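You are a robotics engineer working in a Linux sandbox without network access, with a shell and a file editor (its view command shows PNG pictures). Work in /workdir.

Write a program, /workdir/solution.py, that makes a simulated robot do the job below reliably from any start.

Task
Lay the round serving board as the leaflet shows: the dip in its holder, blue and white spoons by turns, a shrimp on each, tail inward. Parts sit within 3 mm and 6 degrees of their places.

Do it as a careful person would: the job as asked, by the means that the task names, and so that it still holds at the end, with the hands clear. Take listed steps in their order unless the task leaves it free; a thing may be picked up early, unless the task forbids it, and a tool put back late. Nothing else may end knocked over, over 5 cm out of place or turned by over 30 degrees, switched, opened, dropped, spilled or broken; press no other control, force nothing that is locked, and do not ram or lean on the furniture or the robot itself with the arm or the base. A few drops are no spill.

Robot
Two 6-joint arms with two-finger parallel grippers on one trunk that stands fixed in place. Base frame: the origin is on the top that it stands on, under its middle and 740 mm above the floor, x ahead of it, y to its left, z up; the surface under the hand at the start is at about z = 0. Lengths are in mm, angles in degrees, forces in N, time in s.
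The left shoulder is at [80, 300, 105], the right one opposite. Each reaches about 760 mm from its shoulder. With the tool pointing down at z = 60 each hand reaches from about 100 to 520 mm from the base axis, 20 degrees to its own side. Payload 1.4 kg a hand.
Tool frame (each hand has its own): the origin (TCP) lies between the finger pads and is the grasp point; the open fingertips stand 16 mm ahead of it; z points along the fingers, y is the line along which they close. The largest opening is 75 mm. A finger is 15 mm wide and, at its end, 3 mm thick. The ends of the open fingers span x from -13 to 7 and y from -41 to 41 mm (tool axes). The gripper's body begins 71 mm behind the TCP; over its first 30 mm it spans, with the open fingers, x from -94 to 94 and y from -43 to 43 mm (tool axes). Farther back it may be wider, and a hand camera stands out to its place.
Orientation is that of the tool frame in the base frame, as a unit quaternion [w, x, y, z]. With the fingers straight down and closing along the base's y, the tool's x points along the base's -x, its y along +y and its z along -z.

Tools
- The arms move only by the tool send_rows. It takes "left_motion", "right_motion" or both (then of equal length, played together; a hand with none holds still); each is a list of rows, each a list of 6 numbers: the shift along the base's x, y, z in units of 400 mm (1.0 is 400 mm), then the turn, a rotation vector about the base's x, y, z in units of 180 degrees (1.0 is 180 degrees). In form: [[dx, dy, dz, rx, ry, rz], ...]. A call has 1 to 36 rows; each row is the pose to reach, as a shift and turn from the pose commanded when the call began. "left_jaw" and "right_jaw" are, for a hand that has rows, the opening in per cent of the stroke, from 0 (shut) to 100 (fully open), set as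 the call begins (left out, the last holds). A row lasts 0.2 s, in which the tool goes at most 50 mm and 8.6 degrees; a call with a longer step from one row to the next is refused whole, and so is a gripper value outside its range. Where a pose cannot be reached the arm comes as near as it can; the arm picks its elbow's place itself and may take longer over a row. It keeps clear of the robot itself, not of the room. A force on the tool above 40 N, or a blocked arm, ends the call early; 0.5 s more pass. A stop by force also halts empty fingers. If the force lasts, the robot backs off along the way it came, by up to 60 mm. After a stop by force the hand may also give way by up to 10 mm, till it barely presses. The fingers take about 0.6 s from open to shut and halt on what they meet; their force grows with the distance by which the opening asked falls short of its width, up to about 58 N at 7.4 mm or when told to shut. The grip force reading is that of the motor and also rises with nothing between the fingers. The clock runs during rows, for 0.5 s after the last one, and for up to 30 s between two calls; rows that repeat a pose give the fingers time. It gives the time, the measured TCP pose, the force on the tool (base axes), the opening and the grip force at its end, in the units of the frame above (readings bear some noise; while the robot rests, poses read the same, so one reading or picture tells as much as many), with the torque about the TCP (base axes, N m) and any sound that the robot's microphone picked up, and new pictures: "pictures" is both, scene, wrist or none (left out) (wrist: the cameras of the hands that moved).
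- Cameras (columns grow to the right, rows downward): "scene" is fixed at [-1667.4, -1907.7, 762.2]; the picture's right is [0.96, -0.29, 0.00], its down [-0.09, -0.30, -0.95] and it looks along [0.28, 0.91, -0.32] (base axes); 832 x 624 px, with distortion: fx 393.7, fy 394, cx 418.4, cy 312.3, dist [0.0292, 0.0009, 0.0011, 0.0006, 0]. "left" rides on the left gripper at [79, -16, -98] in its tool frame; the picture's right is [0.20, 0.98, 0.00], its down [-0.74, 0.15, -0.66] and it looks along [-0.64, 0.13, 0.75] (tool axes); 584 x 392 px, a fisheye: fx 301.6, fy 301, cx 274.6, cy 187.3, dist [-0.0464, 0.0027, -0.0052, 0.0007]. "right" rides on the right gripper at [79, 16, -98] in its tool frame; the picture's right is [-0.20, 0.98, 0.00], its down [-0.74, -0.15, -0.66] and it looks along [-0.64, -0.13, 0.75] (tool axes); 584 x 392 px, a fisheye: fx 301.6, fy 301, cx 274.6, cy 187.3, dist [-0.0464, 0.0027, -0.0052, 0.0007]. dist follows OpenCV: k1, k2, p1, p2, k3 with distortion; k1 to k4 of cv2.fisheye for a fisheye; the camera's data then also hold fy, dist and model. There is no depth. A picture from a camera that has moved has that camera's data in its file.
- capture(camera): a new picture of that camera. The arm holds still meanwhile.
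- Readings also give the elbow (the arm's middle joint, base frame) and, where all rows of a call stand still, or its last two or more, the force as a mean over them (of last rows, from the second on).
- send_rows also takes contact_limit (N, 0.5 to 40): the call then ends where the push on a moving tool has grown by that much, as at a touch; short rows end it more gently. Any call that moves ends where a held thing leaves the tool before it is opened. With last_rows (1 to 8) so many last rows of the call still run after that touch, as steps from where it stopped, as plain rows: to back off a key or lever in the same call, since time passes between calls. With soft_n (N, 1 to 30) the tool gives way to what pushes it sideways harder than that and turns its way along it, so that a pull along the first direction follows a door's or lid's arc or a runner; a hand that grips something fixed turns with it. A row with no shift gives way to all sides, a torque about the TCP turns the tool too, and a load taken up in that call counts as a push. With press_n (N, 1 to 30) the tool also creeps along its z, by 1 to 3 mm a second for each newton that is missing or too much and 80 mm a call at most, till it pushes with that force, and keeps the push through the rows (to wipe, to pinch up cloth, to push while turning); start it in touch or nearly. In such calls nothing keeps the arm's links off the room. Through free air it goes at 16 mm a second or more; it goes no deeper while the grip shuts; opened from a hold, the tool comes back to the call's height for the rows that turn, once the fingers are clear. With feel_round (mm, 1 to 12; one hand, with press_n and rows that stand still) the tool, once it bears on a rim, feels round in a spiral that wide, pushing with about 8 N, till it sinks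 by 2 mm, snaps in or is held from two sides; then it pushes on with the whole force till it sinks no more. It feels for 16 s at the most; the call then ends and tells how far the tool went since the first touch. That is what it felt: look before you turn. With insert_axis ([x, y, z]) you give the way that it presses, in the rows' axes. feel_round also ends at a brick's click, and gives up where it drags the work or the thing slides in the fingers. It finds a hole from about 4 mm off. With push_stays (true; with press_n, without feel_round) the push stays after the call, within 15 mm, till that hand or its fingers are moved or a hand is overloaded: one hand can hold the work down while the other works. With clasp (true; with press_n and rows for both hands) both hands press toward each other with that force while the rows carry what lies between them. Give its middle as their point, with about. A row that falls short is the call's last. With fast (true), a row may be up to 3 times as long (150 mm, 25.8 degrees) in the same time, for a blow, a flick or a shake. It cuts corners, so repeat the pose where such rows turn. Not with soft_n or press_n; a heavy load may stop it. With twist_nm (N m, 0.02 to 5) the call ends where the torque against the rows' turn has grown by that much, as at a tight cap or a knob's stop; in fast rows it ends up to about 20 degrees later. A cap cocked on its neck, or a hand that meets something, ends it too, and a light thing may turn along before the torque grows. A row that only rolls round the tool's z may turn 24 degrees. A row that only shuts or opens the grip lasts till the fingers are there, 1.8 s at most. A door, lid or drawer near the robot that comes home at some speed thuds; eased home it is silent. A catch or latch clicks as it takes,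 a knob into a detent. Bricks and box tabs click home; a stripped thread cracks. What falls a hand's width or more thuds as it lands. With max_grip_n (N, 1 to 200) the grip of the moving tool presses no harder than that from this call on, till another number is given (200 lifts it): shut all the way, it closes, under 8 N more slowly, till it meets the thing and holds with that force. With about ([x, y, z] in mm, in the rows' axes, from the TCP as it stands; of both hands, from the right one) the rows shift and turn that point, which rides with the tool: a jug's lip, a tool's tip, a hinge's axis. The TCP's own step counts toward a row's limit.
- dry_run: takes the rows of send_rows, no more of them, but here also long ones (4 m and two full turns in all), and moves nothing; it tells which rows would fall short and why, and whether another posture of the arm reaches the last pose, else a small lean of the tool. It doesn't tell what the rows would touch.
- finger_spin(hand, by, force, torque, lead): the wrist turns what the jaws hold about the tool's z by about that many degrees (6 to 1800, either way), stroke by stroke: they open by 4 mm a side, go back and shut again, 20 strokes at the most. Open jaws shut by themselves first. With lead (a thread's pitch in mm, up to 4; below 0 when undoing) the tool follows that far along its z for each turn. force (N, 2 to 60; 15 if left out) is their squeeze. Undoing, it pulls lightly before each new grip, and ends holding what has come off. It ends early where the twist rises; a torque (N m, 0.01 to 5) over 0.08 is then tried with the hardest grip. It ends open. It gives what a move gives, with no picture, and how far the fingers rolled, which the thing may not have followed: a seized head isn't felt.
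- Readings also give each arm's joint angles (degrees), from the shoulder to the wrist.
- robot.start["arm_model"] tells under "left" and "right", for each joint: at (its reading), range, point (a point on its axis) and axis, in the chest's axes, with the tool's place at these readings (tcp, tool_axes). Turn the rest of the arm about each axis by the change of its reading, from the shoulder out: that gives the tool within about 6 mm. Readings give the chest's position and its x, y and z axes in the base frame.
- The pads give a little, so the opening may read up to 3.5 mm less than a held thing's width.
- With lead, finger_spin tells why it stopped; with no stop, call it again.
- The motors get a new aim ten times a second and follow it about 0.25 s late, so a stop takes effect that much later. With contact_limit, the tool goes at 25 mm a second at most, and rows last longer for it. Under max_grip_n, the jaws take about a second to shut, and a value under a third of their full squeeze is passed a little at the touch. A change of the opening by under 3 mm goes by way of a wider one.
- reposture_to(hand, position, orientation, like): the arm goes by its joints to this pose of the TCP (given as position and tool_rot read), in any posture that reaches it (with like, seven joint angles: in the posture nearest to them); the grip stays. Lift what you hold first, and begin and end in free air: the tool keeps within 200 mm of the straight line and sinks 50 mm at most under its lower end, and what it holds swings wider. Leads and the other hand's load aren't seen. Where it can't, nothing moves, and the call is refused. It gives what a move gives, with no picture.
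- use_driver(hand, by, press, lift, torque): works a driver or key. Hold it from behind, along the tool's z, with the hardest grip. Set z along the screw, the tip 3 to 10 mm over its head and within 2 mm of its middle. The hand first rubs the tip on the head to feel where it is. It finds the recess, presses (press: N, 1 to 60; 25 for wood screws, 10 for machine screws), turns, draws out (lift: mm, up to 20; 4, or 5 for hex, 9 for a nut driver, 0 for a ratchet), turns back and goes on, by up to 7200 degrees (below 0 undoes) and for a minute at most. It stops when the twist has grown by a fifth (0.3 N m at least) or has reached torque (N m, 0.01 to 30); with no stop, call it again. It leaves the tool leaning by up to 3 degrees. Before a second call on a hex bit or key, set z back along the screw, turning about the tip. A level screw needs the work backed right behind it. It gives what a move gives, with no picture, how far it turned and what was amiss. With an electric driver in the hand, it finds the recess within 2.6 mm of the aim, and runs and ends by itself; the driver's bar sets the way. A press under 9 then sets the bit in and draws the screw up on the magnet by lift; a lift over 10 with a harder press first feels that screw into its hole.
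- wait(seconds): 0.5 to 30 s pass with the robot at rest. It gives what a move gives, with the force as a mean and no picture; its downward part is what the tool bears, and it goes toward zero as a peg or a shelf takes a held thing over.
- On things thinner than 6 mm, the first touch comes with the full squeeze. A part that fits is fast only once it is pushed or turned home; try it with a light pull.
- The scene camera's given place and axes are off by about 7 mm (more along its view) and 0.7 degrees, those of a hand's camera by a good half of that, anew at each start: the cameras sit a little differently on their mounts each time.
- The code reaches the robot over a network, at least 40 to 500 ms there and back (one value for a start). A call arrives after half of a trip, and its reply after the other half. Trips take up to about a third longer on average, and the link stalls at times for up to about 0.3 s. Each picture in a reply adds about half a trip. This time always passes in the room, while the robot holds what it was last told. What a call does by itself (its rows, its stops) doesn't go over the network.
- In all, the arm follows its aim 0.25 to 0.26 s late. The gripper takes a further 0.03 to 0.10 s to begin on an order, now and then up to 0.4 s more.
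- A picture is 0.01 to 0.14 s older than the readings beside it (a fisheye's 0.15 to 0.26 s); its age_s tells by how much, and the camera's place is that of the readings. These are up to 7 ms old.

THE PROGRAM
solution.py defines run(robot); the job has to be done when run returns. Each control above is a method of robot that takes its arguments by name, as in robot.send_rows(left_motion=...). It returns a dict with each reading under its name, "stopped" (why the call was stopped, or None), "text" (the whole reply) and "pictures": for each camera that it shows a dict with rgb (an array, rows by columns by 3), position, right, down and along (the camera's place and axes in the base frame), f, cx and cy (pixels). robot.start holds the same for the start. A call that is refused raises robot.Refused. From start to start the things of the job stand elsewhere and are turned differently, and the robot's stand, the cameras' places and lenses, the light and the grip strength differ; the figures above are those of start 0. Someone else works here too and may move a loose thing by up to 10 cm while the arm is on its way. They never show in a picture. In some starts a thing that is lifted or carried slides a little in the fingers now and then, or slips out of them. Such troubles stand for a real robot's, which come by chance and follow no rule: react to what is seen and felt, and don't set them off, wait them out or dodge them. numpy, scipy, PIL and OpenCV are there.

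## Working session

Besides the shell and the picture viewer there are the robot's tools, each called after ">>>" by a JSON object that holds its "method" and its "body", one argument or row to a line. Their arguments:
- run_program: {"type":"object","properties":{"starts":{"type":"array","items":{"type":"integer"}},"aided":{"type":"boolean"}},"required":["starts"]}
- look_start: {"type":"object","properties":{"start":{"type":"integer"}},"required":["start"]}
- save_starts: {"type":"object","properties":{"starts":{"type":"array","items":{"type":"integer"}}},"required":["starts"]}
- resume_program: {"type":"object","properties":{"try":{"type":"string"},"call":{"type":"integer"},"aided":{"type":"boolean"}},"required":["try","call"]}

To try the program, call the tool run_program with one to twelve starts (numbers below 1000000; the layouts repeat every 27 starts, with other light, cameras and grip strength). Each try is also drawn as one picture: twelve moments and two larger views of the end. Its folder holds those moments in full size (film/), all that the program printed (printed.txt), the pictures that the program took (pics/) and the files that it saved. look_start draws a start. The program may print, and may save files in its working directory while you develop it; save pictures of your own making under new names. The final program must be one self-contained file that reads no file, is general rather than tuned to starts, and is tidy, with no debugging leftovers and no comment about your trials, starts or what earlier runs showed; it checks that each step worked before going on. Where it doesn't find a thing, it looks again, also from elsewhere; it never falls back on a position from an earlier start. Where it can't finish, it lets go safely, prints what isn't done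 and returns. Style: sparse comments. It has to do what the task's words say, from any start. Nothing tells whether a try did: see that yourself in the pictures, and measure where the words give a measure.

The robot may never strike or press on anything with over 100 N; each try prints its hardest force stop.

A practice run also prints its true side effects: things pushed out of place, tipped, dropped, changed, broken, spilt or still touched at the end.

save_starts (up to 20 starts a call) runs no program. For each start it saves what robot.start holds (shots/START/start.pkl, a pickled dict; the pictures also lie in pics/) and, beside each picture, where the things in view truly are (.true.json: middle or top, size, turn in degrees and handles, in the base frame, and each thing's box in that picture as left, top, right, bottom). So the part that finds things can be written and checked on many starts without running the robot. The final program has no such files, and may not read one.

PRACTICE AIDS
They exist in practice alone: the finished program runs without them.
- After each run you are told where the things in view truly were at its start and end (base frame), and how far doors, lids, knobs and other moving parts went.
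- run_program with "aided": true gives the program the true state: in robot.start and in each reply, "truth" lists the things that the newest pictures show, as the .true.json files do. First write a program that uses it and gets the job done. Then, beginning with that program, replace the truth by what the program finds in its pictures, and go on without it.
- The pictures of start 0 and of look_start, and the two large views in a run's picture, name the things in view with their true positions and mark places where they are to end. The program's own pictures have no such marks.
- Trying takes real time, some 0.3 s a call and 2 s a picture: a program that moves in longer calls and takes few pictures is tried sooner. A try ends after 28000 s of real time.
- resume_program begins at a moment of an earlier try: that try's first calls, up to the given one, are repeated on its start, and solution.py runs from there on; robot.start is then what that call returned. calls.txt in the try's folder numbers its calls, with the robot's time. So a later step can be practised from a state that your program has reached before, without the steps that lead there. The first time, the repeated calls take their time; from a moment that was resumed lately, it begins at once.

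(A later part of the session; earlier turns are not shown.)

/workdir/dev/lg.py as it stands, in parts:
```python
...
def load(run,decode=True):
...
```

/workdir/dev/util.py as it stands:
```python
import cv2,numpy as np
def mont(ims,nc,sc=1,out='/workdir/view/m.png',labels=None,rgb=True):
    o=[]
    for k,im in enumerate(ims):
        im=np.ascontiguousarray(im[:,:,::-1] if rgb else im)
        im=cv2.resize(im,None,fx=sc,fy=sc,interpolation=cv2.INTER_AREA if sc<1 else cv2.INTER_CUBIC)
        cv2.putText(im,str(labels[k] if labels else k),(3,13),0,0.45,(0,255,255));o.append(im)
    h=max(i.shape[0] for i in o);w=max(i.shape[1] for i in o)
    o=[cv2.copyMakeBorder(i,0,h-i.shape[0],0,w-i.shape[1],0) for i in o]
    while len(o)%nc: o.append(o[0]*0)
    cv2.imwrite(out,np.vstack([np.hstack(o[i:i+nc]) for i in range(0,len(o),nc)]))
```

```bash
cd /workdir; cat src/80_* dev/notes.py dev/rec.py
```

```text
# The job

NEAR_BOARD = np.array([4, 4, 1, .25, .25, 2])


def seat_pose(kind, seat):
    """A part's place, in the frame of the board."""
    if kind in ROUND:
        return shift(z=SEAT_FLOOR - 3 + 7 * (kind == "dip"))
    return turn(2, 60 * seat) @ shift(SEAT_RING, 0, SEAT_FLOOR + 20 * (kind == "shrimp"))


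def spread(part, across, height, tilt, yaw):
    return np.array([across, across, height, tilt, tilt, .01 if part.kind in ROUND else yaw])


def miss_of(kind, pose, target):
    if kind in ROUND:
        target = target @ turn(2, yaw_of(pose) - yaw_of(target))
    return between(pose, target)


class Job(Scene):
    def __init__(self, robot):
        super().__init__(robot)
        self.robot = robot
        self.first_blue = 0
        self.arm, self.load, self.held, self.source = self.arms[0], None, None, None
        self.last_seen = {}

    # Planning

    def goal(self, kind, seat):
        return self.board.pose @ seat_pose(kind, seat)

    def vacant(self, kind):
        seats = range(1 if kind in ROUND else 6)
        if "spoon" in kind:
            seats = seats[(self.first_blue + (kind == "white spoon")) % 2::2]
        return [seat for seat in seats if all(part.seat != seat for part in self.of(kind))]

    def beneath(self, pose):
        return [part for part in self.parts if apart(part.pose, pose) < 15]

    def efforts(self, kind, pose, opening, askew=False):
        """The cost of holding a part at this pose, for each arm and grip."""
        space = self.space(*self.beneath(pose))
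        grips, awkward = grasps(kind, askew)
        return np.array([stances(space, arm, kind, pose, grips, opening)[1] for arm in self.arms]) + awkward / 2

    def transfers(self, kind, parts, seats):
        """The cost of a transfer in one go, for each part, seat, arm and grip."""
        take = np.array([self.efforts(kind, part.pose, gape(kind)) for part in parts])
        return take[:, None] + [self.efforts(kind, self.goal(kind, seat), WIDTH[kind] + 8) for seat in seats]

    def choose_colours(self):
        blue, white = (np.minimum(self.transfers(kind, self.of(kind), range(6)).min((2, 3)), 30)
                       for kind in ("blue spoon", "white spoon"))
        self.first_blue = min((0, 1), key=lambda first: sum(
            cost[linear_sum_assignment(cost)].sum() for cost in (blue[:, first::2], white[:, 1 - first::2])))

    def plan(self, kind):
        """The next part to move, its seat, and the arm, grip and opening to take it with."""
        parts, seats = [part for part in self.of(kind) if part.seat is None], self.vacant(kind)
        if not parts:
            raise Trouble(f"a {kind} is not to be seen")
        costs = self.transfers(kind, parts, seats)
        ways = np.array([[apart(part.pose, self.goal(kind, seat)) for seat in seats] for part in parts])
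        best = np.minimum(costs.min((2, 3)), 30) + np.sqrt(ways) / 5
        i, j = min(zip(*linear_sum_assignment(best)), key=lambda pair: (
            apart(parts[pair[0]].pose, self.board.pose) > BOARD_RADIUS, best[pair]))
        note('plan', kind, parts[i].pose[:3, 3], 'seat', seats[j], costs[i, j].min(1))
        if costs[i, j].min() < np.inf:
            a, g = np.unravel_index(costs[i, j].argmin(), costs.shape[2:])
            return parts[i], seats[j], self.arms[a], grasps(kind)[0][g], gape(kind)
        for askew in (False, True):
            options = []
            for arm, cost in zip(self.arms, self.efforts(kind, parts[i].pose, gape(kind, askew), askew)):
                at = np.argsort(cost)[:min(8, np.isfinite(cost).sum())]
                if len(at):
                    options += [(*relay, arm) for relay in self.relays(parts[i], seats[j], arm, grasps(kind, askew)[0][at], cost[at])]
            if options:
                _, _, grip, arm = min(options, key=lambda option: option[0])
                return parts[i], seats[j], arm, grip, gape(kind, askew)
        raise Trouble(f"no hand can take the {kind}")

    def relays(self, part, seat, arm, grips, costs):
        """Free spots where the arm can put the part down, to be taken anew: cost, pose, grip."""
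        kind, space = part.kind, self.space(part)
        x, y, heading = np.random.default_rng(0).uniform((30, -480, 0), (540, 480, 360), (6000, 3)).T
        poses = shift(x, y + arm.foot[1, 3], REST_HEIGHT.get(kind, 0)) @ turn(2, heading)
        points = apply(poses, skin(kind)[::12])
        i, j = np.moveaxis(np.round((points - TABLE[0, 0]) / CELL).astype(int), -1, 0)[:2]
        free = cv2.erode(self.bare, np.ones((7, 7)))[i, j].min(1) > .5
        free[free] = space.tree.query(points[free], distance_upper_bound=20)[0].min(1) > 18
        onward = self.efforts(kind, self.goal(kind, seat), WIDTH[kind] + 8) + grasps(kind)[1] / 2
        options = []
        for pose in poses[free][:1200]:
            first = stances(space, arm, kind, pose, grips, gape(kind))[1] + costs
            if first.min() < np.inf:
                cost = min((stances(space, taker, kind, pose, grasps(kind)[0][put < np.inf], gape(kind))[1]
                            + put[put < np.inf]).min(initial=np.inf) for taker, put in zip(self.arms, onward))
                if cost < np.inf:
                    options.append((first.min() + cost + apart(pose, part.pose) / 300, pose, grips[first.argmin()]))
            if len(options) == 20:
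                break
        return options

    # Taking

    def forget(self, part):
        self.parts.remove(part)
        self.last_seen[part.kind] = part.middle * (1, 1, 0) + (0, 0, 15)
        self.unseat(part)

    def unseat(self, part):
        part.seat = None
        if part in self.board.riders:
            self.board.riders.remove(part)

    def locate(self, part, reaches):
        """Corrects the pose of a lying part by a new picture."""
        view = self.look(self.arm)
        height = 1.5 if part.kind == "shrimp" and reaches[0] > 8 else .5
        before = part.pose
        sights = adjust([view], {part: spread(part, 5, height, .2, 4)}, reaches, slack=RIGID)
        note(' locate', agreement(sights, part), between(before, part.pose), part)
        if agreement(sights, part) < .45:
            part.pose = before
            self.forget(part)
            raise Trouble(f"the {part.kind} is not where it was")
        return view

    def fetch(self, part, arm, grip, opening):
        kind, self.arm = part.kind, arm
        tool = stances(self.space(*self.beneath(part.pose)), arm, kind, part.pose, grip[None], opening)[0][0]
        grip = inv(part.pose) @ tool
        note(' fetch', arm.side, Rotation.from_matrix((grip @ DOWN)[:3, :3]).as_euler('ZXY', degrees=True), arm.solve(tool))
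        self.travel(arm, arm.solve(raised(arm, tool)), opening=opening)
        self.locate(part, (10, 5, 3, 2))
        arm.glide(raised(arm, part.pose @ grip, 25))
        for rise, tolerance in ((25, (3.5, 8, 4)), (0, (2, 1.5, 2.5))):
            for _ in range(6):
                view = self.locate(part, (8, 4, 2))
                miss = between(view.tool @ inv(grip), raised(arm, part.pose @ grip, rise) @ inv(grip))
                note('  miss', rise, miss)
                if (np.array([norm(miss[:2]), abs(miss[2]), norm(miss[3:])]) < tolerance).all():
                    break
                arm.correct(inv(grip), miss)
            if rise:
                arm.glide(part.pose @ grip)
        drive({arm: [arm.aim] * 2}, 0, max_grip_n=4.5 if kind == "shrimp" else 15)
        view = self.look(arm)
        self.unseat(part)
        self.load, self.source = part, part.pose
        sights = adjust([view], {part: spread(part, 3, .3, .5, 4)}, (10, 5, 3, 2), slack=RIGID)
        self.held = inv(view.tool) @ part.pose
        note(' closed', arm.opening, agreement(sights, part), between(np.eye(4), grip @ self.held), part)
        self.check_grip()
        arm.glide(raised(arm, view.tool))
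        part.hidden_below = -np.inf
        self.gauge()

    def check_grip(self):
        if self.arm.opening < WIDTH[self.load.kind] / 2:
            part, self.load = self.load, None
            self.forget(part)
            raise Trouble(f"the {part.kind} is not in the fingers")

    def gauge(self, with_board=False):
        """Measures the part in the fingers and, if asked, the board below it."""
        part, view = self.load, self.look(self.arm)
        part.pose = view.tool @ self.held
        self.check_grip()
        expected = part.pose
        steady = agreement(view.sights([part], 2), part)
        slid = agreement(adjust([view], {part: spread(part, 1.5, 2.5, 5, 2)}, (10, 5, 3, 2), slack=RIGID), part)
        slip = between(expected, part.pose)
        if slid > max(steady + .15, .6):
            self.held = inv(view.tool) @ part.pose
        part.pose = view.tool @ self.held
        if with_board:
            self.board.move(level(self.board.pose, 0))
            before = self.board.pose
            sights = adjust([view], {self.board: NEAR_BOARD, part: RIGID}, (8, 4, 2, 2), slack=RIGID)
        note(' gauge', self.arm.opening, steady, slid, slip, *([agreement(sights, self.board), between(before, self.board.pose)] if with_board else []), (part, self.board))
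        return view

    # Setting down

    def deliver(self, seat):
        arm, part = self.arm, self.load
        kind, grip = part.kind, inv(self.held)[None]
        target = self.goal(kind, seat)
        tool, cost = stances(self.space(part, *self.beneath(target)), arm, kind, target, grip, arm.opening + 4)
        if cost[0] == np.inf or arm.opening > WIDTH[kind] + 2:
            seat = None
            target = min(self.relays(part, self.seat, arm, grip, 0), key=lambda relay: relay[0], default=(0, self.source))[1]
            tool, _ = stances(self.space(part), arm, kind, target, grip, arm.opening + 4)
        note(' deliver', seat, target[:3, 3], arm.solve(tool[0]))
        support = [thing for thing in self.beneath(target) if thing is not part]
        self.travel(arm, arm.solve(raised(arm, tool[0])), [part], apply(self.held, skin(kind)[::10]))
        self.gauge(seat is not None)
        depth = 0 if seat is None else DEPTH[kind]

        def miss():
            aim = target if seat is None else self.goal(kind, seat)
            if support:
                aim = shift(*(support[0].pose - aim)[:2, 3]) @ aim
            return miss_of(kind, part.pose, aim)

        arm.glide(nudge(part.pose, miss() + np.eye(6)[2] * (depth + 6)) @ inv(part.pose) @ arm.tool())
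        if kind == "dip":
            part.hidden_below = target[2, 3] + depth
        for attempt in range(24):
            view = self.gauge(seat is not None)
            step = miss()
            aside, height = norm(step[:2]), -step[2]
            note('  miss', step)
            ease = 6 if seat is None else 1 + attempt / 24
            if aside < .7 * ease and abs(step[5]) < 1.5 * ease and height < 1.5 + attempt / 6:
                break
            if aside > 1.5 * ease and height > depth - 1:
                step[2] = min(step[2] + depth + 2, 1)
            step[2] = max(step[2], -7)
            arm.correct(inv(view.tool) @ part.pose, step)
        self.release()
        part.pose = level(part.pose, target[2, 3])
        view = self.look(arm)
        if seat is not None:
            adjust([view], {self.board: NEAR_BOARD, part: spread(part, 3, .3, .3, 4)}, (8, 4, 2), slack=RIGID)
            note(' set', attempt, miss_of(kind, self.goal(kind, seat), part.pose), (part, self.board))
            part.seat = seat
            self.board.riders.append(part)

    def release(self):
        arm, kind, self.load = self.arm, self.load.kind, None
        drive({arm: [arm.aim] * 2}, arm.opening + 5)
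        if kind == "shrimp":
            arm.glide(raised(arm, arm.tool(), 9))
        drive({arm: [arm.aim]}, arm.opening + 15)
        arm.glide(raised(arm, arm.tool()))

    # Checking

    def inspect(self):
        """Looks at the board from several sides. Parts that sit badly count as loose again."""
        board = self.board
        arm = min(self.arms, key=lambda arm: apart(arm.foot, board.pose) - 120 * (arm is self.arm))
        views = self.look_at(arm, board.middle, 230, 4)
        board.move(level(board.pose, 0))
        adjust(views, {board: lying(board)}, (8, 4, 2))
        sights = adjust(views, {board: RIGID} | {part: spread(part, 3, 2, 4, 5) for part in board.riders}, (5, 3, 2))
        for part in list(board.riders):
            miss = miss_of(part.kind, inv(self.goal(part.kind, part.seat)) @ part.pose, np.eye(4))
            note('inspect', part.kind, part.seat, agreement(sights, part), -miss, (part, board))
            if agreement(sights, part) < .45:
                self.forget(part)
            elif norm(miss[:3]) > 2.5 or norm(miss[3:]) > 4.5:
                self.unseat(part)

    def back_off(self):
        for arm in self.arms:
            if arm.tool()[2, 3] < 100:
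                if self.load is None and arm.opening < 15:
                    drive({arm: [arm.aim]}, 30)
                arm.glide(raised(arm, arm.tool(), min(HOVER, 110 - arm.tool()[2, 3])))

    def work(self):
        self.survey()
        self.choose_colours()
        stage, troubles = "holder", 0
        for _ in range(50):
            try:
                kind = next((kind for kind in PARTS if self.vacant(kind)), None)
                if self.load is not None:
                    self.deliver(self.seat)
                elif kind != stage and kind != "white spoon":
                    self.inspect()
                    stage = next((kind for kind in PARTS if self.vacant(kind)), None)
                elif kind is None:
                    return
                else:
                    stage = kind
                    for lost in PARTS:
                        if len(self.of(lost)) < PARTS[lost]:
                            self.search(lost, self.last_seen.get(lost, self.board.middle), [])
                    part, self.seat, arm, grip, opening = self.plan(kind)
                    self.fetch(part, arm, grip, opening)
            except (Trouble, self.robot.Refused) as trouble:
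                note('TROUBLE', str(trouble))
                troubles += 1
                if troubles > 2:
                    raise
                self.back_off()


def run(robot):
    job = Job(robot)
    job.work()
    job.travel(job.arm, parked(job.arm))




np.set_printoptions(precision=1, suppress=True, linewidth=200)
_KIND={'board':'board','blue tasting':'blue spoon','white tasting':'white spoon','shrimp':'shrimp','holder':'holder','dip cup':'dip'}
_NF=None
def say(*a):
    global _NF
    _NF=_NF or open('notes.txt','w')
    print('[%d %.0fs]'%(_R.n,_R.last.get('time_s',0)),*[round(float(x),2) if isinstance(x,(float,np.floating)) else x for x in a],file=_NF,flush=True)
def versus(t,T=None):
    T=[x for x in (T or _R.last.get('truth') or []) if any(k in x['name'] and v==t.kind for k,v in _KIND.items())]
    if not T: return ''
    x=min(T,key=lambda x:norm(np.array(x['centre'])-t.middle))
    return 'est-true %s yaw %.1f tilt %.1f/%s z %s'%((t.middle-x['centre'])@turn(2,yaw_of(t.pose))[:3,:3],0 if t.kind in ROUND else wrap(yaw_of(t.pose)-x['yaw'],60 if t.kind=='board' else 360),tilt_of(t.pose),x['tilt'],x['foot_top_z'])
def relative(t,b):
    T=_R.last.get('truth') or [];B=[x for x in _R.seen if 'board' in x['name']][-1]
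    T=[x for x in T if any(k in x['name'] and v==t.kind for k,v in _KIND.items())]
    if not T: return ''
    dy=wrap(yaw_of(b.pose)-B['yaw'],60);m=apply(level(b.pose,0)@inv(b.pose),[t.pose[:3,3]+t.pose[:3,:3]@_OFF[t.kind]])[0]-b.pose[:3,3]*(1,1,0)+np.array(B['centre'])*(1,1,0)
    x=min(T,key=lambda x:norm(x['centre']-m))
    return '| err %s yaw %.1f true tilt %s z %s'%(m-x['centre'],0 if t.kind in ROUND else wrap(yaw_of(t.pose)-x['yaw']-dy),x['tilt'],x['foot_top_z'])
_OFF={'holder':(0,0,14),'dip':(0,0,20.5),'blue spoon':(25.7,0,17),'white spoon':(25.7,0,17),'shrimp':(-14,0,.5)}
def note(what,*a):
    if what=='survey':
        s,views=a;say('survey',len(views),'views',[(l.pose[:2,3],round(float(l.score),2)) for l in s.leaflets])
        for arm in s.arms: say(arm.side,arm.cal)
        for t in [s.board]+s.parts: say('  ',t.kind,t.pose[:3,3],yaw_of(t.pose),versus(t,_R.seen))
        _pk.dump([(x.cal,x.mount,x.grey) for x in s.arms],open('cal.pkl','wb'))
    elif what=='step':
        with open('steps.pkl','ab') as f: _pk.dump((_R.n,)+a,f)
    else: say(what,*[versus(x) if isinstance(x,Thing) else relative(*x) if isinstance(x,tuple) else x for x in a])


import pickle as _pk, time as _tm
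class _Rec:
    def __init__(s, robot):
        s._r = robot; s.start = robot.start; s.Refused = robot.Refused; s.t0 = _tm.time(); s.n = s.np = 0
        s.seen = []; s.last = robot.start; s.f = open('log.pkl', 'wb'); s.put('start', {}, robot.start)
    def put(s, name, kw, r):
        r = dict(r); s.seen += r.get('truth') or []
        if r.get('pictures'):
            s.np += len(r['pictures'])
            r['pictures'] = {c: {**p, 'rgb': cv2.imencode('.png', p['rgb'], [cv2.IMWRITE_PNG_COMPRESSION, 1])[1]} for c, p in r['pictures'].items()}
        _pk.dump((name, kw, r), s.f); s.f.flush()
    def __getattr__(s, name):
        def call(**kw):
            r = getattr(s._r, name)(**kw); s.n += 1; s.last = r; s.put(name, kw, r); return r
        return call
_run = run
def run(robot):
    global _R
    _R = _Rec(robot)
    try: _run(_R)
    finally: print('real %.0f s, cpu %.0f s, %d pics' % (_tm.time() - _R.t0, _tm.process_time(), _R.np))
```

```bash
cd /workdir; sed -n 18,120p runs/016_start8/notes.txt | cut -c1-220; cat dev/fake.py; cat dev/lg.py
```

```text
[45 105s]    dip [ 466.8 -666.3   -0. ] -0.0 est-true [-12.2  -8.3   0.2] yaw 0.0 tilt 0.0/0 z [0.0, 41.0]
[45 105s] plan holder [ 440.5 -162.3   -0.1] seat 0 [inf 1.6]
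[45 105s]  fetch right [15.  0. -8.] [18.9 34.3 -8.2 54.2  3.4  4.2]
[47 130s]  locate 0.93 [ 0.7  0.4  0.2  0.  -0.  -0. ] est-true [-6.8 -5.9  0.4] yaw 0.0 tilt 0.0/0 z [0.0, 28.0]
[49 133s]  locate 0.86 [ 0.1 -0.1  0.3 -0.  -0.  -0. ] est-true [-6.7 -6.   0.7] yaw 0.0 tilt 0.0/0 z [0.0, 28.0]
[49 133s]   miss 25 [ 0.7 -0.5 -0.1  0.2  0.1 -0.6]
[51 136s]  locate 0.89 [-0.1 -0.1  0.4  0.  -0.  -0. ] est-true [-6.8 -6.1  1.1] yaw 0.0 tilt 0.0/0 z [0.0, 28.0]
[51 136s]   miss 0 [ 0.7 -0.6  0.5  0.2 -0.1 -0.5]
[53 139s]  closed 56.8 0.91 [ 0.3  0.5  0.7  0.2 -0.2 -0.4] est-true [-7.2 -6.   1.2] yaw 0.0 tilt 0.2/0 z [0.0, 28.0]
[55 142s]  gauge 56.8 0.8 0.85 [ 0.2  0.  -0.1  0.3 -1.4 -0. ] | err [2.1 0.4 0.9] yaw 0.0 true tilt 1 z [53.0, 82.0]
[55 142s]  deliver 0 [ 325.  -362.8   17. ] [-11.4   5.1  27.6  49.3   8.2 -37.7]
[57 146s]  gauge 56.8 0.95 0.97 [-0.4 -0.1  0.3  0.5 -0.2  0. ] 0.89 [ 0.1 -0.1  0.4 -0.1 -0.1  0. ] | err [-0.1  0.6  0.4] yaw 0.0 true tilt 0 z [74.0, 103.0]
[59 150s]  gauge 56.8 0.93 0.84 [-0.2  0.   0.1  1.5 -4.7  0. ] 0.9 [ 0.3  0.   0.4 -0.1 -0.2 -0.1] | err [ 0.2  0.5 -0.4] yaw 0.0 true tilt 0 z [28.0, 57.0]
[59 150s]   miss [  1.   -0.5 -11.6   0.2  -0.5  -0. ]
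[61 152s]  gauge 56.8 0.87 0.87 [-0.1 -0.2  0.2 -0.3 -0.5 -0. ] 0.89 [ 0.1  0.1  0.3 -0.  -0.2 -0. ] | err [ 0.1  0.4 -0.5] yaw 0.0 true tilt 2 z [20.0, 50.0]
[61 152s]   miss [ 1.4 -0.4 -3.5  0.  -1.7  0. ]
[63 154s]  gauge 56.8 0.9 0.91 [-0.3 -0.3  0.4 -0.1 -0.3 -0. ] 0.86 [-0.   0.   0.2 -0.  -0.1  0. ] | err [-0.3  0.9  0.3] yaw 0.0 true tilt 1 z [18.0, 47.0]
[63 154s]   miss [-1.4  0.1 -1.4  0.1 -1.4  0. ]
[65 157s]  gauge 56.8 0.93 0.91 [ 0.  -0.2  0.2 -0.  -0.9  0. ] 0.9 [ 0.2 -0.   0.4 -0.  -0.2  0. ] | err [-0.3  1.1 -0.6] yaw 0.0 true tilt 1 z [17.0, 46.0]
[65 157s]   miss [-0.2 -0.1 -0.4  0.  -1.7  0. ]
[69 163s]  set 3 [ 0.2 -0.   0.1  0.   0.1  0. ] | err [0.3 1.  0.1] yaw 0.0 true tilt 0 z [17.0, 45.0]
[77 181s] inspect holder 0 0.99 [ 0.8  0.3 -0.2  1.  -1.6  0. ] | err [ 0.4  1.2 -0.2] yaw 0.0 true tilt 0 z [17.0, 45.0]
[77 181s] plan dip [ 466.8 -666.3   -0. ] seat 0 [inf 1.4]
[77 181s]  fetch right [-45.   0. -24.] [-42.2  55.1 -47.4  56.2   1.9   2.6]
[79 187s]  locate 0.91 [ 0.4  0.1  0.4 -0.1 -0.1 -0. ] est-true [-11.8  -8.2   0.6] yaw 0.0 tilt 0.1/0 z [0.0, 41.0]
[81 190s]  locate 0.93 [ 1.1 -0.2  0.7 -0.1 -0.1 -0. ] est-true [-10.8  -8.4   1.2] yaw 0.0 tilt 0.3/0 z [0.0, 41.0]
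[81 190s]   miss 25 [-0.5 -1.3 -1.3 -0.1  0.1 -0.2]
[83 193s]  locate 0.61 [-0.3  0.6  0.5 -0.1 -0.   0. ] est-true [-11.1  -7.7   1.7] yaw 0.0 tilt 0.4/0 z [0.0, 41.0]
[83 193s]   miss 0 [-0.7 -1.2  4.7 -0.4 -0.1 -0.2]
[85 196s]  locate 0.55 [ 0.4 -0.   0.3 -0.1  0.   0. ] est-true [-10.7  -7.8   2. ] yaw 0.0 tilt 0.4/0 z [0.0, 41.0]
[85 196s]   miss 0 [ 0.4 -1.4  7.4 -0.4 -0.2 -0.1]
[87 198s]  locate 0.53 [-0.4  0.3  0.  -0.1  0.   0. ] est-true [-11.1  -7.4   2. ] yaw 0.0 tilt 0.5/0 z [0.0, 41.0]
[87 198s]   miss 0 [-0.  -0.7  6.3 -0.3 -0.1 -0.1]
[89 201s]  locate 0.6 [ 0.1 -0.   0.1 -0.1 -0.   0. ] est-true [-11.1  -7.4   2.2] yaw 0.0 tilt 0.5/0 z [0.0, 41.0]
[89 201s]   miss 0 [ 0.5 -1.1  5.7 -0.3 -0.1 -0.1]
[91 203s]  locate 0.61 [ 0.1 -0.2  0.1 -0.1 -0.   0. ] est-true [-11.   -7.6   2.3] yaw 0.0 tilt 0.6/0 z [0.0, 41.0]
[91 203s]   miss 0 [ 0.3 -0.9  4.2 -0.3 -0.  -0.1]
[93 206s]  locate 0.55 [-0.1  0.3 -0.1 -0.  -0.   0. ] est-true [-11.1  -7.3   2.2] yaw 0.0 tilt 0.7/0 z [0.0, 41.0]
[93 206s]   miss 0 [ 0.7 -1.1  4.8 -0.4 -0.2 -0.1]
[96 211s]  closed 47.3 0.49 [ 1.8 -2.1  3.2 -0.8 -0.2 -0.1] est-true [-11.1  -7.2   2.2] yaw 0.0 tilt 1.0/0 z [0.0, 41.0]
[98 214s]  gauge 47.3 0.69 0.69 [ 0.3 -0.   0.1 -0.4 -0.3 -0. ] | err [-1.1 -1.3  2.1] yaw 0.0 true tilt 1 z [48.0, 90.0]
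[98 214s]  deliver 0 [ 324.8 -362.7   24. ] [-13.4 -11.   38.6  37.4   1.7   5. ]
[100 219s]  gauge 47.3 0.7 0.7 [ 0.2  0.3  0.1 -0.  -0.5 -0. ] 0.82 [ 0.2 -0.6  0.2 -0.2 -0.1  0. ] | err [ 0.6  0.3 -0.5] yaw 0.0 true tilt 1 z [82.0, 124.0]
[102 222s]  gauge 47.3 0.65 0.66 [-0.   0.4  0.7 -0.3 -0.9  0. ] 0.91 [ 0.1  0.7 -0.1 -0.1 -0.1 -0.1] | err [ 1.  -0.5 -0.8] yaw 0.0 true tilt 1 z [49.0, 91.0]
[102 222s]   miss [  3.9   0.  -24.7  -0.1  -0.8   0. ]
[104 224s]  gauge 47.3 0.68 0.67 [ 0.   0.4  0.5 -0.3 -0.7 -0. ] 0.91 [ 0.2 -0.6  0.4 -0.2 -0.1  0. ] | err [ 0.5 -0.2 -1. ] yaw 0.0 true tilt 1 z [47.0, 89.0]
[104 224s]   miss [  2.4  -0.4 -22.5  -0.3  -0.9   0. ]
[106 227s]  gauge 47.3 0.65 0.66 [-0.1  0.4  0.7 -0.4 -0.9 -0. ] 0.9 [ 0.1  0.3  0.4 -0.1 -0.2 -0. ] | err [ 0.5 -0.2 -0.9] yaw 0.0 true tilt 1 z [47.0, 89.0]
[106 227s]   miss [  1.5  -0.4 -22.6  -0.4  -0.7   0. ]
[108 230s]  gauge 47.3 0.46 0.5 [-0.3  0.6  0.1  0.1 -0.1 -0. ] 0.91 [-0.  -0.1  0.2 -0.1 -0.1 -0. ] | err [ 0.4 -0.3 -0.5] yaw 0.0 true tilt 2 z [40.0, 83.0]
[108 230s]   miss [  1.9  -0.4 -16.   -0.6  -1.9   0. ]
[110 232s]  gauge 47.3 0.55 0.5 [-0.2  0.4 -0.  -0.  -0.1 -0. ] 0.92 [-0.1  0.1  0.5 -0.1 -0.1  0. ] | err [ 0.7 -0.3 -0.3] yaw 0.0 true tilt 4 z [31.0, 76.0]
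[110 232s]   miss [ 2.  -0.4 -8.3 -0.9 -3.1  0. ]
[112 234s]  gauge 47.3 0.53 0.5 [-0.2  0.4  0.3 -0.2 -0.5 -0. ] 0.92 [-0.2  0.1 -0.1 -0.1 -0.1  0. ] | err [ 0.1 -0.7 -0.9] yaw 0.0 true tilt 4 z [28.0, 72.0]
[112 234s]   miss [ 0.7 -0.  -4.6 -0.9 -3.3  0. ]
[114 237s]  gauge 47.3 0.66 0.66 [ 0.   0.3  0.3 -0.3 -0.6  0. ] 0.93 [ 0.1  0.  -0.2 -0.1 -0.1  0. ] | err [ 0.8  0.1 -1. ] yaw 0.0 true tilt 4 z [27.0, 72.0]
[114 237s]   miss [ 0.   0.2 -4.5 -0.9 -3.2  0. ]
[116 240s]  gauge 47.3 0.72 0.74 [-0.1  0.3  0.2 -0.1 -0.4  0. ] 0.93 [ 0.2 -0.1 -0.1 -0.1 -0.1  0. ] | err [ 0.1 -0.1 -1. ] yaw 0.0 true tilt 4 z [27.0, 72.0]
[116 240s]   miss [-0.3  0.4 -4.5 -0.9 -3.3  0. ]
[118 242s]  gauge 47.3 0.49 0.49 [-0.1  0.4  0.2 -0.1 -0.4  0. ] 0.92 [-0.3  0.1 -0.1 -0.1 -0.1  0. ] | err [ 0.7 -0.2 -1.1] yaw 0.0 true tilt 4 z [27.0, 72.0]
[118 242s]   miss [-0.9  0.5 -4.5 -0.9 -3.2  0. ]
[120 245s]  gauge 47.3 0.52 0.49 [-0.1  0.2  0.1 -0.1 -0.3  0. ] 0.92 [-0.1  0.1 -0.1 -0.1 -0.1 -0. ] | err [ 0.8 -0.3 -1.1] yaw 0.0 true tilt 4 z [27.0, 72.0]
[120 245s]   miss [-1.   0.6 -4.4 -0.9 -3.2  0. ]
[122 247s]  gauge 47.3 0.75 0.72 [ 0.   0.3  0.2 -0.2 -0.5 -0. ] 0.93 [ 0.4 -0.1  0.2 -0.1 -0.1 -0. ] | err [-0.  -0.3 -1.1] yaw 0.0 true tilt 4 z [27.0, 72.0]
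[122 247s]   miss [-1.2  0.6 -4.5 -0.9 -3.3  0. ]
[124 250s]  gauge 47.3 0.67 0.56 [-0.1  0.4  0.2 -0.1 -0.5  0. ] 0.92 [-0.   0.1  0.2 -0.1 -0.1 -0. ] | err [ 0.1 -0.4 -1.1] yaw 0.0 true tilt 4 z [27.0, 72.0]
[124 250s]   miss [-1.3  0.7 -4.5 -1.  -3.3  0. ]
[126 252s]  gauge 47.3 0.67 0.66 [ 0.1  0.2  0.2 -0.3 -0.6  0. ] 0.93 [ 0.1 -0.   0.1 -0.1 -0.2  0. ] | err [ 0.4 -0.4 -1. ] yaw 0.0 true tilt 4 z [27.0, 72.0]
[126 252s]   miss [-1.5  0.7 -4.5 -1.  -3.5  0.1]
[128 255s]  gauge 47.3 0.56 0.56 [-0.1  0.4  0.1 -0.  -0.4  0. ] 0.92 [ 0.2 -0.1  0.3 -0.1 -0.2 -0. ] | err [ 0.5 -0.5 -1. ] yaw 0.0 true tilt 4 z [27.0, 72.0]
[128 255s]   miss [-1.6  0.7 -4.5 -1.  -3.5  0.1]
[130 257s]  gauge 47.3 0.7 0.72 [-0.   0.3  0.2 -0.1 -0.5  0. ] 0.93 [-0.1  0.1  0.3 -0.1 -0.2  0. ] | err [ 0.7 -0.6 -1. ] yaw 0.0 true tilt 4 z [27.0, 72.0]
[130 257s]   miss [-1.8  0.8 -4.5 -1.  -3.6  0.1]
[132 260s]  gauge 47.3 0.78 0.72 [ 0.   0.4  0.2 -0.  -0.5 -0. ] 0.93 [-0.1 -0.   0.1 -0.1 -0.1 -0. ] | err [-0.2 -0.6 -1. ] yaw 0.0 true tilt 4 z [27.0, 72.0]
[132 260s]   miss [-1.9  0.9 -4.6 -1.  -3.6  0.1]
[134 262s]  gauge 47.3 0.64 0.58 [ 0.1  0.2  0.1 -0.2 -0.6 -0. ] 0.93 [ 0.1  0.   0.1 -0.1 -0.1  0. ] | err [-0.1 -0.7 -1. ] yaw 0.0 true tilt 4 z [27.0, 72.0]
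[134 262s]   miss [-2.   0.9 -4.6 -1.  -3.6  0.1]
[136 265s]  gauge 47.3 0.67 0.5 [-0.1  0.4  0.2 -0.  -0.4  0. ] 0.93 [ 0.   0.   0.1 -0.1 -0.1  0. ] | err [ 0.1  0.2 -1. ] yaw 0.0 true tilt 4 z [27.0, 72.0]
[136 265s]   miss [-2.1  1.  -4.6 -1.  -3.7  0.1]
[138 267s]  gauge 47.3 0.47 0.53 [ 0.1  0.2  0.2 -0.3 -0.7 -0. ] 0.93 [ 0.  -0.  -0.  -0.1 -0.1  0. ] | err [ 0.2  0.2 -1. ] yaw 0.0 true tilt 4 z [27.0, 72.0]
[138 267s]   miss [-2.2  1.  -4.6 -1.1 -3.7  0.1]
[140 270s]  gauge 47.3 0.6 0.66 [ 0.   0.3  0.2 -0.2 -0.5  0. ] 0.93 [-0.1  0.1 -0.2 -0.1 -0.1  0. ] | err [ 0.3  0.1 -1. ] yaw 0.0 true tilt 4 z [27.0, 72.0]
[140 270s]   miss [-2.3  1.1 -4.5 -1.1 -3.7  0.1]
[142 272s]  gauge 47.3 0.61 0.58 [-0.   0.4  0.2 -0.1 -0.6  0. ] 0.93 [ 0.3 -0.1 -0.  -0.2 -0.2  0. ] | err [ 0.4  0.1 -1. ] yaw 0.0 true tilt 4 z [27.0, 72.0]
[142 272s]   miss [-2.4  1.1 -4.6 -1.1 -3.7  0.1]
[144 275s]  gauge 47.3 0.64 0.56 [ 0.1  0.2  0.2 -0.2 -0.6  0. ] 0.93 [ 0.   0.   0.1 -0.1 -0.1 -0. ] | err [ 0.5  0.  -1. ] yaw 0.0 true tilt 4 z [27.0, 72.0]
[144 275s]   miss [-2.5  1.2 -4.6 -1.1 -3.9  0.1]
[146 277s]  gauge 47.3 0.52 0.49 [-0.   0.3  0.2 -0.1 -0.5  0. ] 0.91 [-0.1  0.  -0.1 -0.1 -0.1 -0. ] | err [ 0.6 -0.  -0.9] yaw 0.0 true tilt 4 z [27.0, 72.0]
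[146 277s]   miss [-2.5  1.2 -4.6 -1.1 -3.9  0.1]
[148 280s]  gauge 47.3 0.75 0.67 [ 0.   0.3  0.1 -0.1 -0.6 -0. ] 0.92 [ 0.1 -0.2  0.2 -0.2 -0.2 -0.1] | err [ 0.6 -0.1 -0.9] yaw 0.0 true tilt 4 z [27.0, 72.0]
[148 280s]   miss [-2.6  1.3 -4.6 -1.1 -3.9  0.1]
[153 287s]  set 23 [ 3.5 -1.   0.3 -0.  -0.3 -0. ] | err [ 1.4 -1.  -4.2] yaw 0.0 true tilt 0 z [28.0, 69.0]
[161 306s] inspect holder 0 0.86 [ 1.3 -0.7 -1.   0.6  1.  -0. ] | err [-0.2 -0.1 -1. ] yaw 0.0 true tilt 0 z [17.0, 45.0]
[161 306s] inspect dip 0 0.99 [ 1.5 -0.6  3.4 -0.   0.2  0. ] | err [-0.3  0.1 -1.1] yaw 0.0 true tilt 0 z [28.0, 69.0]
[161 306s] plan dip [ 325.5 -362.4   27.4] seat 0 [inf 0.7]
[161 306s]  fetch right [-45.  -0.  -8.] [-13.9   3.6  22.   54.8   2.7   4.5]
[163 312s]  locate 0.96 [ 1.2 -0.3  0.2 -0.  -0.   0. ] est-true [-11.7  -0.4  -0.2] yaw 0.0 tilt 0.2/0 z [28.0, 69.0]
[165 315s]  locate 0.96 [ 0.1  0.1  0.3 -0.  -0.1  0. ] est-true [-11.6  -0.3   0.1] yaw 0.0 tilt 0.2/0 z [28.0, 69.0]
[165 315s]   miss 25 [-0.1 -0.1 -0.7 -0.5  0.1  0.4]
[167 318s]  locate 0.89 [-0.1 -0.   0.1 -0.  -0.1  0. ] est-true [-11.8  -0.2   0.2] yaw 0.0 tilt 0.3/0 z [28.0, 69.0]
[167 318s]   miss 0 [ 0.6  0.1 -0.3 -0.5 -0.2  0.3]
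[169 322s]  closed 47.3 0.74 [ 0.6 -0.2 -0.3 -0.6 -0.4  0.3] est-true [-11.7   0.4   0.2] yaw 0.0 tilt 0.7/0 z [28.0, 69.0]
[171 325s]  gauge 47.3 0.93 0.95 [ 0.4 -0.1 -0.1  0.1 -0.4  0. ] | err [ 0.6 -0.1 -0.5] yaw 0.0 true tilt 1 z [84.0, 125.0]
from lg import *
G=source('[1-8]0*');globals().update(G)
import json,v2,traceback
v2.Thing=Thing
class Fake:
    class Refused(Exception): pass
    def __init__(s,start):
        s.start=start;s.q={};s.w={'left':75,'right':75};s.t=0;s.n=0
    def send_rows(s,pictures='none',**k):
        r={'stopped':None,'pictures':s.start['pictures']};s.n+=1
        for side,sg in(('left',1),('right',-1)):
            if side+'_motion' not in k: continue
            P=last=links(s.q[side])[3]
            for x in k[side+'_motion']:
                T=nudge(P,np.array(x)*np.repeat([400,180],3));d=between(last,T);last=T
                assert norm(d[:3])<50 and norm(d[3:])<8.6,d
            s.t+=.5+.2*len(k[side+'_motion'])
            q=s.q[side]=joints_for(T);assert joint_room(q)>-3,q
            if side+'_jaw' in k: s.w[side]=k[side+'_jaw']*.75 or WIDTH[s.job.kind]+8*s.job.askew
            r[side+'_joint angles']=[-sg*q[0],q[1],0,q[2]+90,q[3],sg*q[4]+90,-sg*q[5]];r[side+'_position']=T[:3,3]+[60,300*sg,105];r[side+'_gripper_width']=s.w[side]
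        return r
def layout(s):
    T=json.load(open(glob.glob(f'/workdir/shots/{s}/pics/*left*.true.json')[0]))['things']
    if s<12: T=T+[t for n,k,r in load('011_start%d'%(27+s),False) for t in r['truth']]
    o=v2.truth_things(T);B=[t for t in o if t.kind=='board'][0];o.remove(B)
    lf=[t for t in T if 'leaf' in t['name'] and abs(t['centre'][1]-B.pose[1,3])<150]
    L=Thing('leaflet',shift(*lf[0]['centre'][:2])@turn(2,lf[0]['yaw']+90)@shift(-90) if lf else shift(510,B.pose[1,3]-30*(s==26)))
    bare=np.ones(TABLE.shape[:2]);bare[TABLE[...,0]<40]=0
    d=cKDTree(np.vstack([apply(t.pose,skin(t.kind)) for t in o+[B,L]])[:,:2]).query(TABLE[...,:2],distance_upper_bound=10)[0];bare[d<8]=0
    for t in T:
        if 'tray' in t['name']:
            p=apply(inv(shift(*t['centre'])@turn(2,t['yaw'])),TABLE.reshape(-1,3)).reshape(TABLE.shape);bare[(abs(p[...,:2])<np.array(t['size'][:2])/2).all(-1)]=0
    return o,B,L,bare
class V:
    def __init__(s,arm): s.tool=arm.tool()
    def sights(s,*a): return []
G['adjust']=lambda *a,**k:[];G['agreement']=lambda *a:1
class J(Job):
    def survey(s): s.parts,s.board,L,s.bare=layout(s.no);s.leaflets=[L]
    def search(s,*a): pass
    def vacant(s,k): return Job.vacant(s,k) if any(p.seat is None for p in s.of(k)) else []
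    def look(s,arm): drive({arm:[arm.aim]});return V(arm)
    def fetch(s,part,arm,grip,opening):
        s.kind=part.kind;s.askew=part.kind not in ROUND and abs(wrap(yaw_of(grip),180))>10;Job.fetch(s,part,arm,grip,opening)
if __name__=='__main__':
  for no in [int(x) for x in sys.argv[1:]]:
    r=Fake(pickle.load(open(f'/workdir/shots/{no}/start.pkl','rb')));j=r.job=J(r);j.no=no;out=[]
    for a in j.arms: a.q=a.aim=r.q[a.side]=parked(a)
    def note(w,*a):
        if w=='TROUBLE': out.append('!!'+a[0])
        if w==' deliver': out.append(j.load.kind[0]+j.arm.side[0].upper()+(str(a[0]) if a[0] is not None else str(a[1][:2].round())))
    G['note']=note;t=time.time()
    try: j.work()
    except Exception: traceback.print_exc(limit=-3)
    print(no,*out,'robot %.0f s, cpu %.0f'%(r.t,time.time()-t),flush=True)
import pickle,cv2,numpy as np,glob,sys,time
sys.path.insert(0,'/workdir/dev')
from util import mont
np.set_printoptions(precision=2,suppress=True,linewidth=200)
def load(run,decode=True):
    L=[];f=open(f'/workdir/runs/{run}/log.pkl','rb')
    while True:
        try: n,k,r=pickle.load(f)
        except Exception: break
        if decode:
            for p in (r.get('pictures') or {}).values(): p['rgb']=cv2.imdecode(p['rgb'],1)
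        L.append((n,k,r))
    return L
def source(pat='*'):
    g={}
    for f in sorted(glob.glob(f'/workdir/src/{pat}.py')): exec(compile(open(f).read(),f,'exec'),g)
    return g
```

```bash
cd /workdir; cat > dev/s1.py <<'E'
import pickle,glob,numpy as np,sys
np.set_printoptions(precision=2,suppress=True,linewidth=200)
def steps(d):
    out=[]
    with open(d+'/steps.pkl','rb') as f:
        while 1:
            try: out.append(pickle.load(f))
            except EOFError: break
    return out
if __name__=='__main__':
  for d in sorted(glob.glob('/workdir/runs/'+sys.argv[1]+'*')):
    S=steps(d);print(d,len(S))
    for n,side,q,s,m in S[:int(sys.argv[2])]: print(n,side[0],q.round(0),s,m)
E
python dev/s1.py 016 26
```

```text
/workdir/runs/016_start3 136
61 l [-25. -26.  57.  29.  21. -27.] [ 0.03  0.69  0.02 -1.21  0.17  0.01] [-0.23  0.82  0.   -0.62  0.04 -0.09]
63 l [-25. -26.  57.  28.  22. -27.] [ 0.01  0.05 -0.01 -0.7   0.13  0.02] [-0.25  0.    0.   -0.1  -0.04 -0.01]
65 l [-26. -26.  57.  28.  21. -27.] [ 0.03  0.06 -0.01 -0.63  0.38  0.21] [-0.08  0.11 -0.01 -0.02  0.11  0.  ]
67 l [-26. -26.  57.  28.  22. -27.] [ 0.03  0.04 -0.01 -0.61  0.37  0.2 ] [ 0.01  0.    0.05 -0.26  0.11  0.31]
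69 l [-26. -25.  57.  28.  22. -27.] [ 0.06  1.94  0.12 -1.1   0.21 -0.01] [-0.13  1.89 -0.05 -0.63  0.18 -0.11]
71 l [-26. -24.  57.  27.  22. -27.] [ 0.04  0.43  0.03 -0.53  0.23  0.01] [-0.12  0.13 -0.04 -0.07  0.28 -0.  ]
73 l [-26. -23.  57.  27.  22. -27.] [ 0.04  0.38  0.04 -0.4   0.18 -0.03] [ 0.03  0.    0.    0.    0.02 -0.1 ]
75 l [-26. -23.  57.  27.  22. -27.] [ 0.04  0.37  0.04 -0.39  0.19 -0.02] [-0.03 -0.   -0.    0.   -0.02 -0.01]
77 l [-26. -23.  57.  27.  22. -27.] [ 0.04  0.37  0.04 -0.39  0.2  -0.01] [-0.06  0.   -0.03  0.07  0.03 -0.1 ]
79 l [-26. -23.  57.  27.  22. -27.] [ 0.04  0.37  0.04 -0.39  0.2  -0.01] [-0.01  0.1  -0.07  0.03 -0.01  0.  ]
81 l [-26. -23.  57.  27.  22. -27.] [ 0.04  0.37  0.04 -0.39  0.21 -0.  ] [ 0.02  0.1  -0.09  0.11  0.01  0.  ]
83 l [-26. -23.  56.  28.  22. -27.] [ 0.04  0.39  0.04 -0.4   0.22 -0.01] [ 0.04  0.1  -0.09  0.1   0.03  0.01]
85 l [-26. -23.  56.  28.  22. -27.] [ 0.04  0.38  0.04 -0.4   0.21 -0.01] [-0.01  0.28 -0.26  0.27  0.1  -0.1 ]
87 l [-26. -23.  56.  28.  22. -27.] [ 0.04  0.4   0.04 -0.4   0.22 -0.03] [-0.02  0.03 -0.04  0.03 -0.02 -0.  ]
89 l [-26. -23.  56.  28.  22. -27.] [ 0.04  0.4   0.04 -0.41  0.21 -0.04] [-0.    0.   -0.03  0.07 -0.   -0.  ]
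91 l [-26. -23.  56.  28.  22. -27.] [ 0.04  0.41  0.04 -0.41  0.21 -0.04] [-0.08 -0.    0.    0.01  0.01  0.  ]
93 l [-26. -23.  56.  28.  22. -27.] [ 0.04  0.41  0.04 -0.41  0.21 -0.04] [ 0.17  0.09 -0.07  0.04 -0.02 -0.  ]
113 l [-34.  36. -15.  54.   1.  -2.] [ 0.07  0.05 -0.   -0.22  0.43 -0.19] [-0.13 -0.03  0.09 -0.39  0.39 -0.2 ]
123 l [-16. -11.  31.  56.   0.   5.] [ 0.01  0.37  0.01 -0.6   0.06  0.03] [-0.12  0.31  0.   -0.31  0.18 -0.  ]
125 l [-16. -11.  31.  56.   0.   5.] [ 0.    1.6   0.1  -0.68 -0.12 -0.04] [ 0.13  1.62  0.03 -0.59 -0.08  0.01]
127 l [-16.  -9.  31.  56.   0.   5.] [ 0.    1.55  0.12 -0.5  -0.07 -0.03] [-0.06  1.47  0.12 -0.34 -0.04 -0.01]
129 l [-16.  -7.  31.  55.   0.   5.] [ 0.01  1.54  0.12 -0.66 -0.06 -0.04] [-0.08  1.22  0.15 -0.48  0.01  0.  ]
131 l [-16.  -6.  32.  55.   0.   5.] [ 0.01  1.16  0.1  -0.61 -0.05 -0.06] [ 0.1   0.19 -0.12  0.08 -0.   -0.  ]
133 l [-16.  -6.  31.  55.   0.   5.] [ 0.01  1.14  0.1  -0.57 -0.05 -0.06] [ 0.1   0.26 -0.2   0.24 -0.   -0.1 ]
135 l [-16.  -6.  31.  55.   0.   5.] [ 0.01  1.08  0.1  -0.63 -0.03 -0.06] [-0.1   0.21 -0.17  0.11  0.1  -0.  ]
137 l [-16.  -6.  31.  55.   0.   5.] [ 0.01  1.06  0.1  -0.6  -0.03 -0.07] [-0.08  0.12 -0.1   0.08 -0.08  0.  ]
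/workdir/runs/016_start7 3
59 r [ 29.  46. -29.  56.  -2.  -0.] [-0.06  0.09  0.01  0.23 -0.36  0.03] [ 0.08  0.   -0.02  0.18 -0.41  0.1 ]
69 r [-18. -12.  41.  46.   3. -20.] [-0.02  0.89  0.05 -0.74 -0.09 -0.07] [ 0.16  0.62  0.21 -0.82 -0.03  0.09]
71 r [-18. -12.  42.  46.   2. -20.] [-0.01  1.68  0.12 -0.59 -0.05 -0.06] [ 0.01  1.69  0.26 -0.73  0.01 -0.1 ]
/workdir/runs/016_start8 305
60 r [-11.   5.  25.  53.   8. -38.] [-0.02  1.41  0.07 -0.69 -0.03 -0.06] [ 0.    1.71  0.13 -0.59  0.    0.  ]
62 r [-11.   6.  26.  52.   8. -38.] [-0.02  0.67  0.04 -0.56 -0.02 -0.05] [ 0.09  0.33  0.1  -0.82 -0.   -0.  ]
64 r [-11.   7.  26.  51.   8. -38.] [-0.01  0.26  0.04  0.16 -0.03 -0.01] [ 0.1   0.16  0.03  0.18  0.   -0.  ]
84 r [-42.  55. -47.  55.   2.   3.] [-0.03 -0.51 -0.01  0.15 -0.27 -0.02] [-0.03 -0.38  1.23 -0.88 -0.11 -0.  ]
86 r [-42.  55. -45.  55.   2.   3.] [-0.02 -0.79 -0.02  0.07 -0.15  0.02] [ 0.01 -0.25  0.25 -0.23 -0.07  0.01]
88 r [-42.  54. -45.  54.   2.   3.] [-0.01 -0.69 -0.02  0.18 -0.1   0.02] [-0.03 -0.14  0.17  0.09  0.09 -0.  ]
90 r [-42.  54. -45.  54.   2.   3.] [-0.01 -0.6  -0.02  0.01 -0.1   0.02] [ 0.02 -0.04 -0.25  0.13 -0.1   0.  ]
92 r [-42.  54. -45.  55.   2.   3.] [-0.01 -0.44 -0.01  0.01 -0.11  0.01] [ 0.   -0.    0.14  0.03  0.1   0.  ]
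94 r [-42.  54. -45.  55.   2.   3.] [-0.   -0.5  -0.02 -0.06 -0.09  0.02] [ 0.   -0.24  0.51 -0.36  0.   -0.  ]
103 r [-13. -12.  34.  44.   2.   5.] [ 0.02  0.54  0.01 -0.9   0.19  0.11] [-0.1   0.5   0.04 -0.47  0.2  -0.  ]
105 r [-13. -12.  34.  44.   2.   5.] [ 0.01  0.01 -0.01 -0.5   0.04  0.02] [-0.25  0.02  0.   -0.21  0.23  0.01]
107 r [-13. -12.  34.  43.   2.   5.] [ 0.    1.54  0.08 -0.7  -0.02  0.  ] [-0.07  1.45  0.12 -0.33  0.02  0.01]
109 r [-13. -10.  34.  43.   2.   5.] [ 0.    1.54  0.09 -0.83  0.    0.  ] [-0.05  1.61  0.13 -0.49  0.07 -0.01]
111 r [-13.  -8.  34.  43.   2.   5.] [ 0.    1.52  0.1  -0.91  0.02 -0.01] [-0.06  0.76  0.29 -0.77  0.03  0.01]
113 r [-13.  -8.  34.  42.   2.   5.] [ 0.01  0.96  0.08 -0.49  0.03 -0.02] [ 0.01  0.09 -0.04 -0.13 -0.1   0.  ]
115 r [-14.  -8.  34.  42.   2.   5.] [ 0.01  0.9   0.08 -0.32  0.05 -0.01] [ 0.07  0.1  -0.09  0.02 -0.02 -0.01]
117 r [-13.  -7.  34.  42.   2.   5.] [ 0.01  0.88  0.08 -0.24  0.06 -0.  ] [ 0.02  0.07 -0.06 -0.04  0.01  0.  ]
119 r [-13.  -7.  34.  42.   2.   5.] [ 0.01  0.85  0.08 -0.12  0.06 -0.  ] [ 0.06  0.   -0.01 -0.01 -0.02 -0.01]
121 r [-13.  -7.  34.  42.   2.   5.] [ 0.01  0.84  0.08 -0.09  0.07  0.  ] [-0.06  0.1  -0.12  0.09  0.02  0.01]
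123 r [-13.  -7.  34.  42.   2.   5.] [ 0.01  0.84  0.08 -0.06  0.07  0.  ] [-0.01  0.11 -0.11  0.08 -0.   -0.  ]
125 r [-13.  -7.  34.  42.   2.   5.] [ 0.01  0.83  0.09 -0.03  0.08  0.01] [ 0.    0.18 -0.15  0.08  0.1   0.  ]
127 r [-14.  -7.  34.  42.   2.   5.] [0.01 0.83 0.09 0.   0.08 0.  ] [-0.11  0.02 -0.05  0.02  0.1  -0.1 ]
129 r [-14.  -7.  33.  42.   2.   5.] [0.01 0.83 0.09 0.03 0.08 0.01] [ 0.05  0.2  -0.21  0.19 -0.03 -0.01]
131 r [-14.  -7.  33.  42.   2.   5.] [0.01 0.82 0.09 0.07 0.09 0.01] [-0.05  0.01 -0.01 -0.01  0.07 -0.01]
133 r [-14.  -7.  33.  42.   2.   5.] [0.01 0.83 0.09 0.09 0.1  0.01] [ 0.01  0.05 -0.   -0.06  0.01  0.  ]
135 r [-14.  -7.  33.  42.   2.   5.] [0.01 0.82 0.09 0.11 0.11 0.01] [ 0.02  0.07 -0.04  0.    0.01  0.  ]
```

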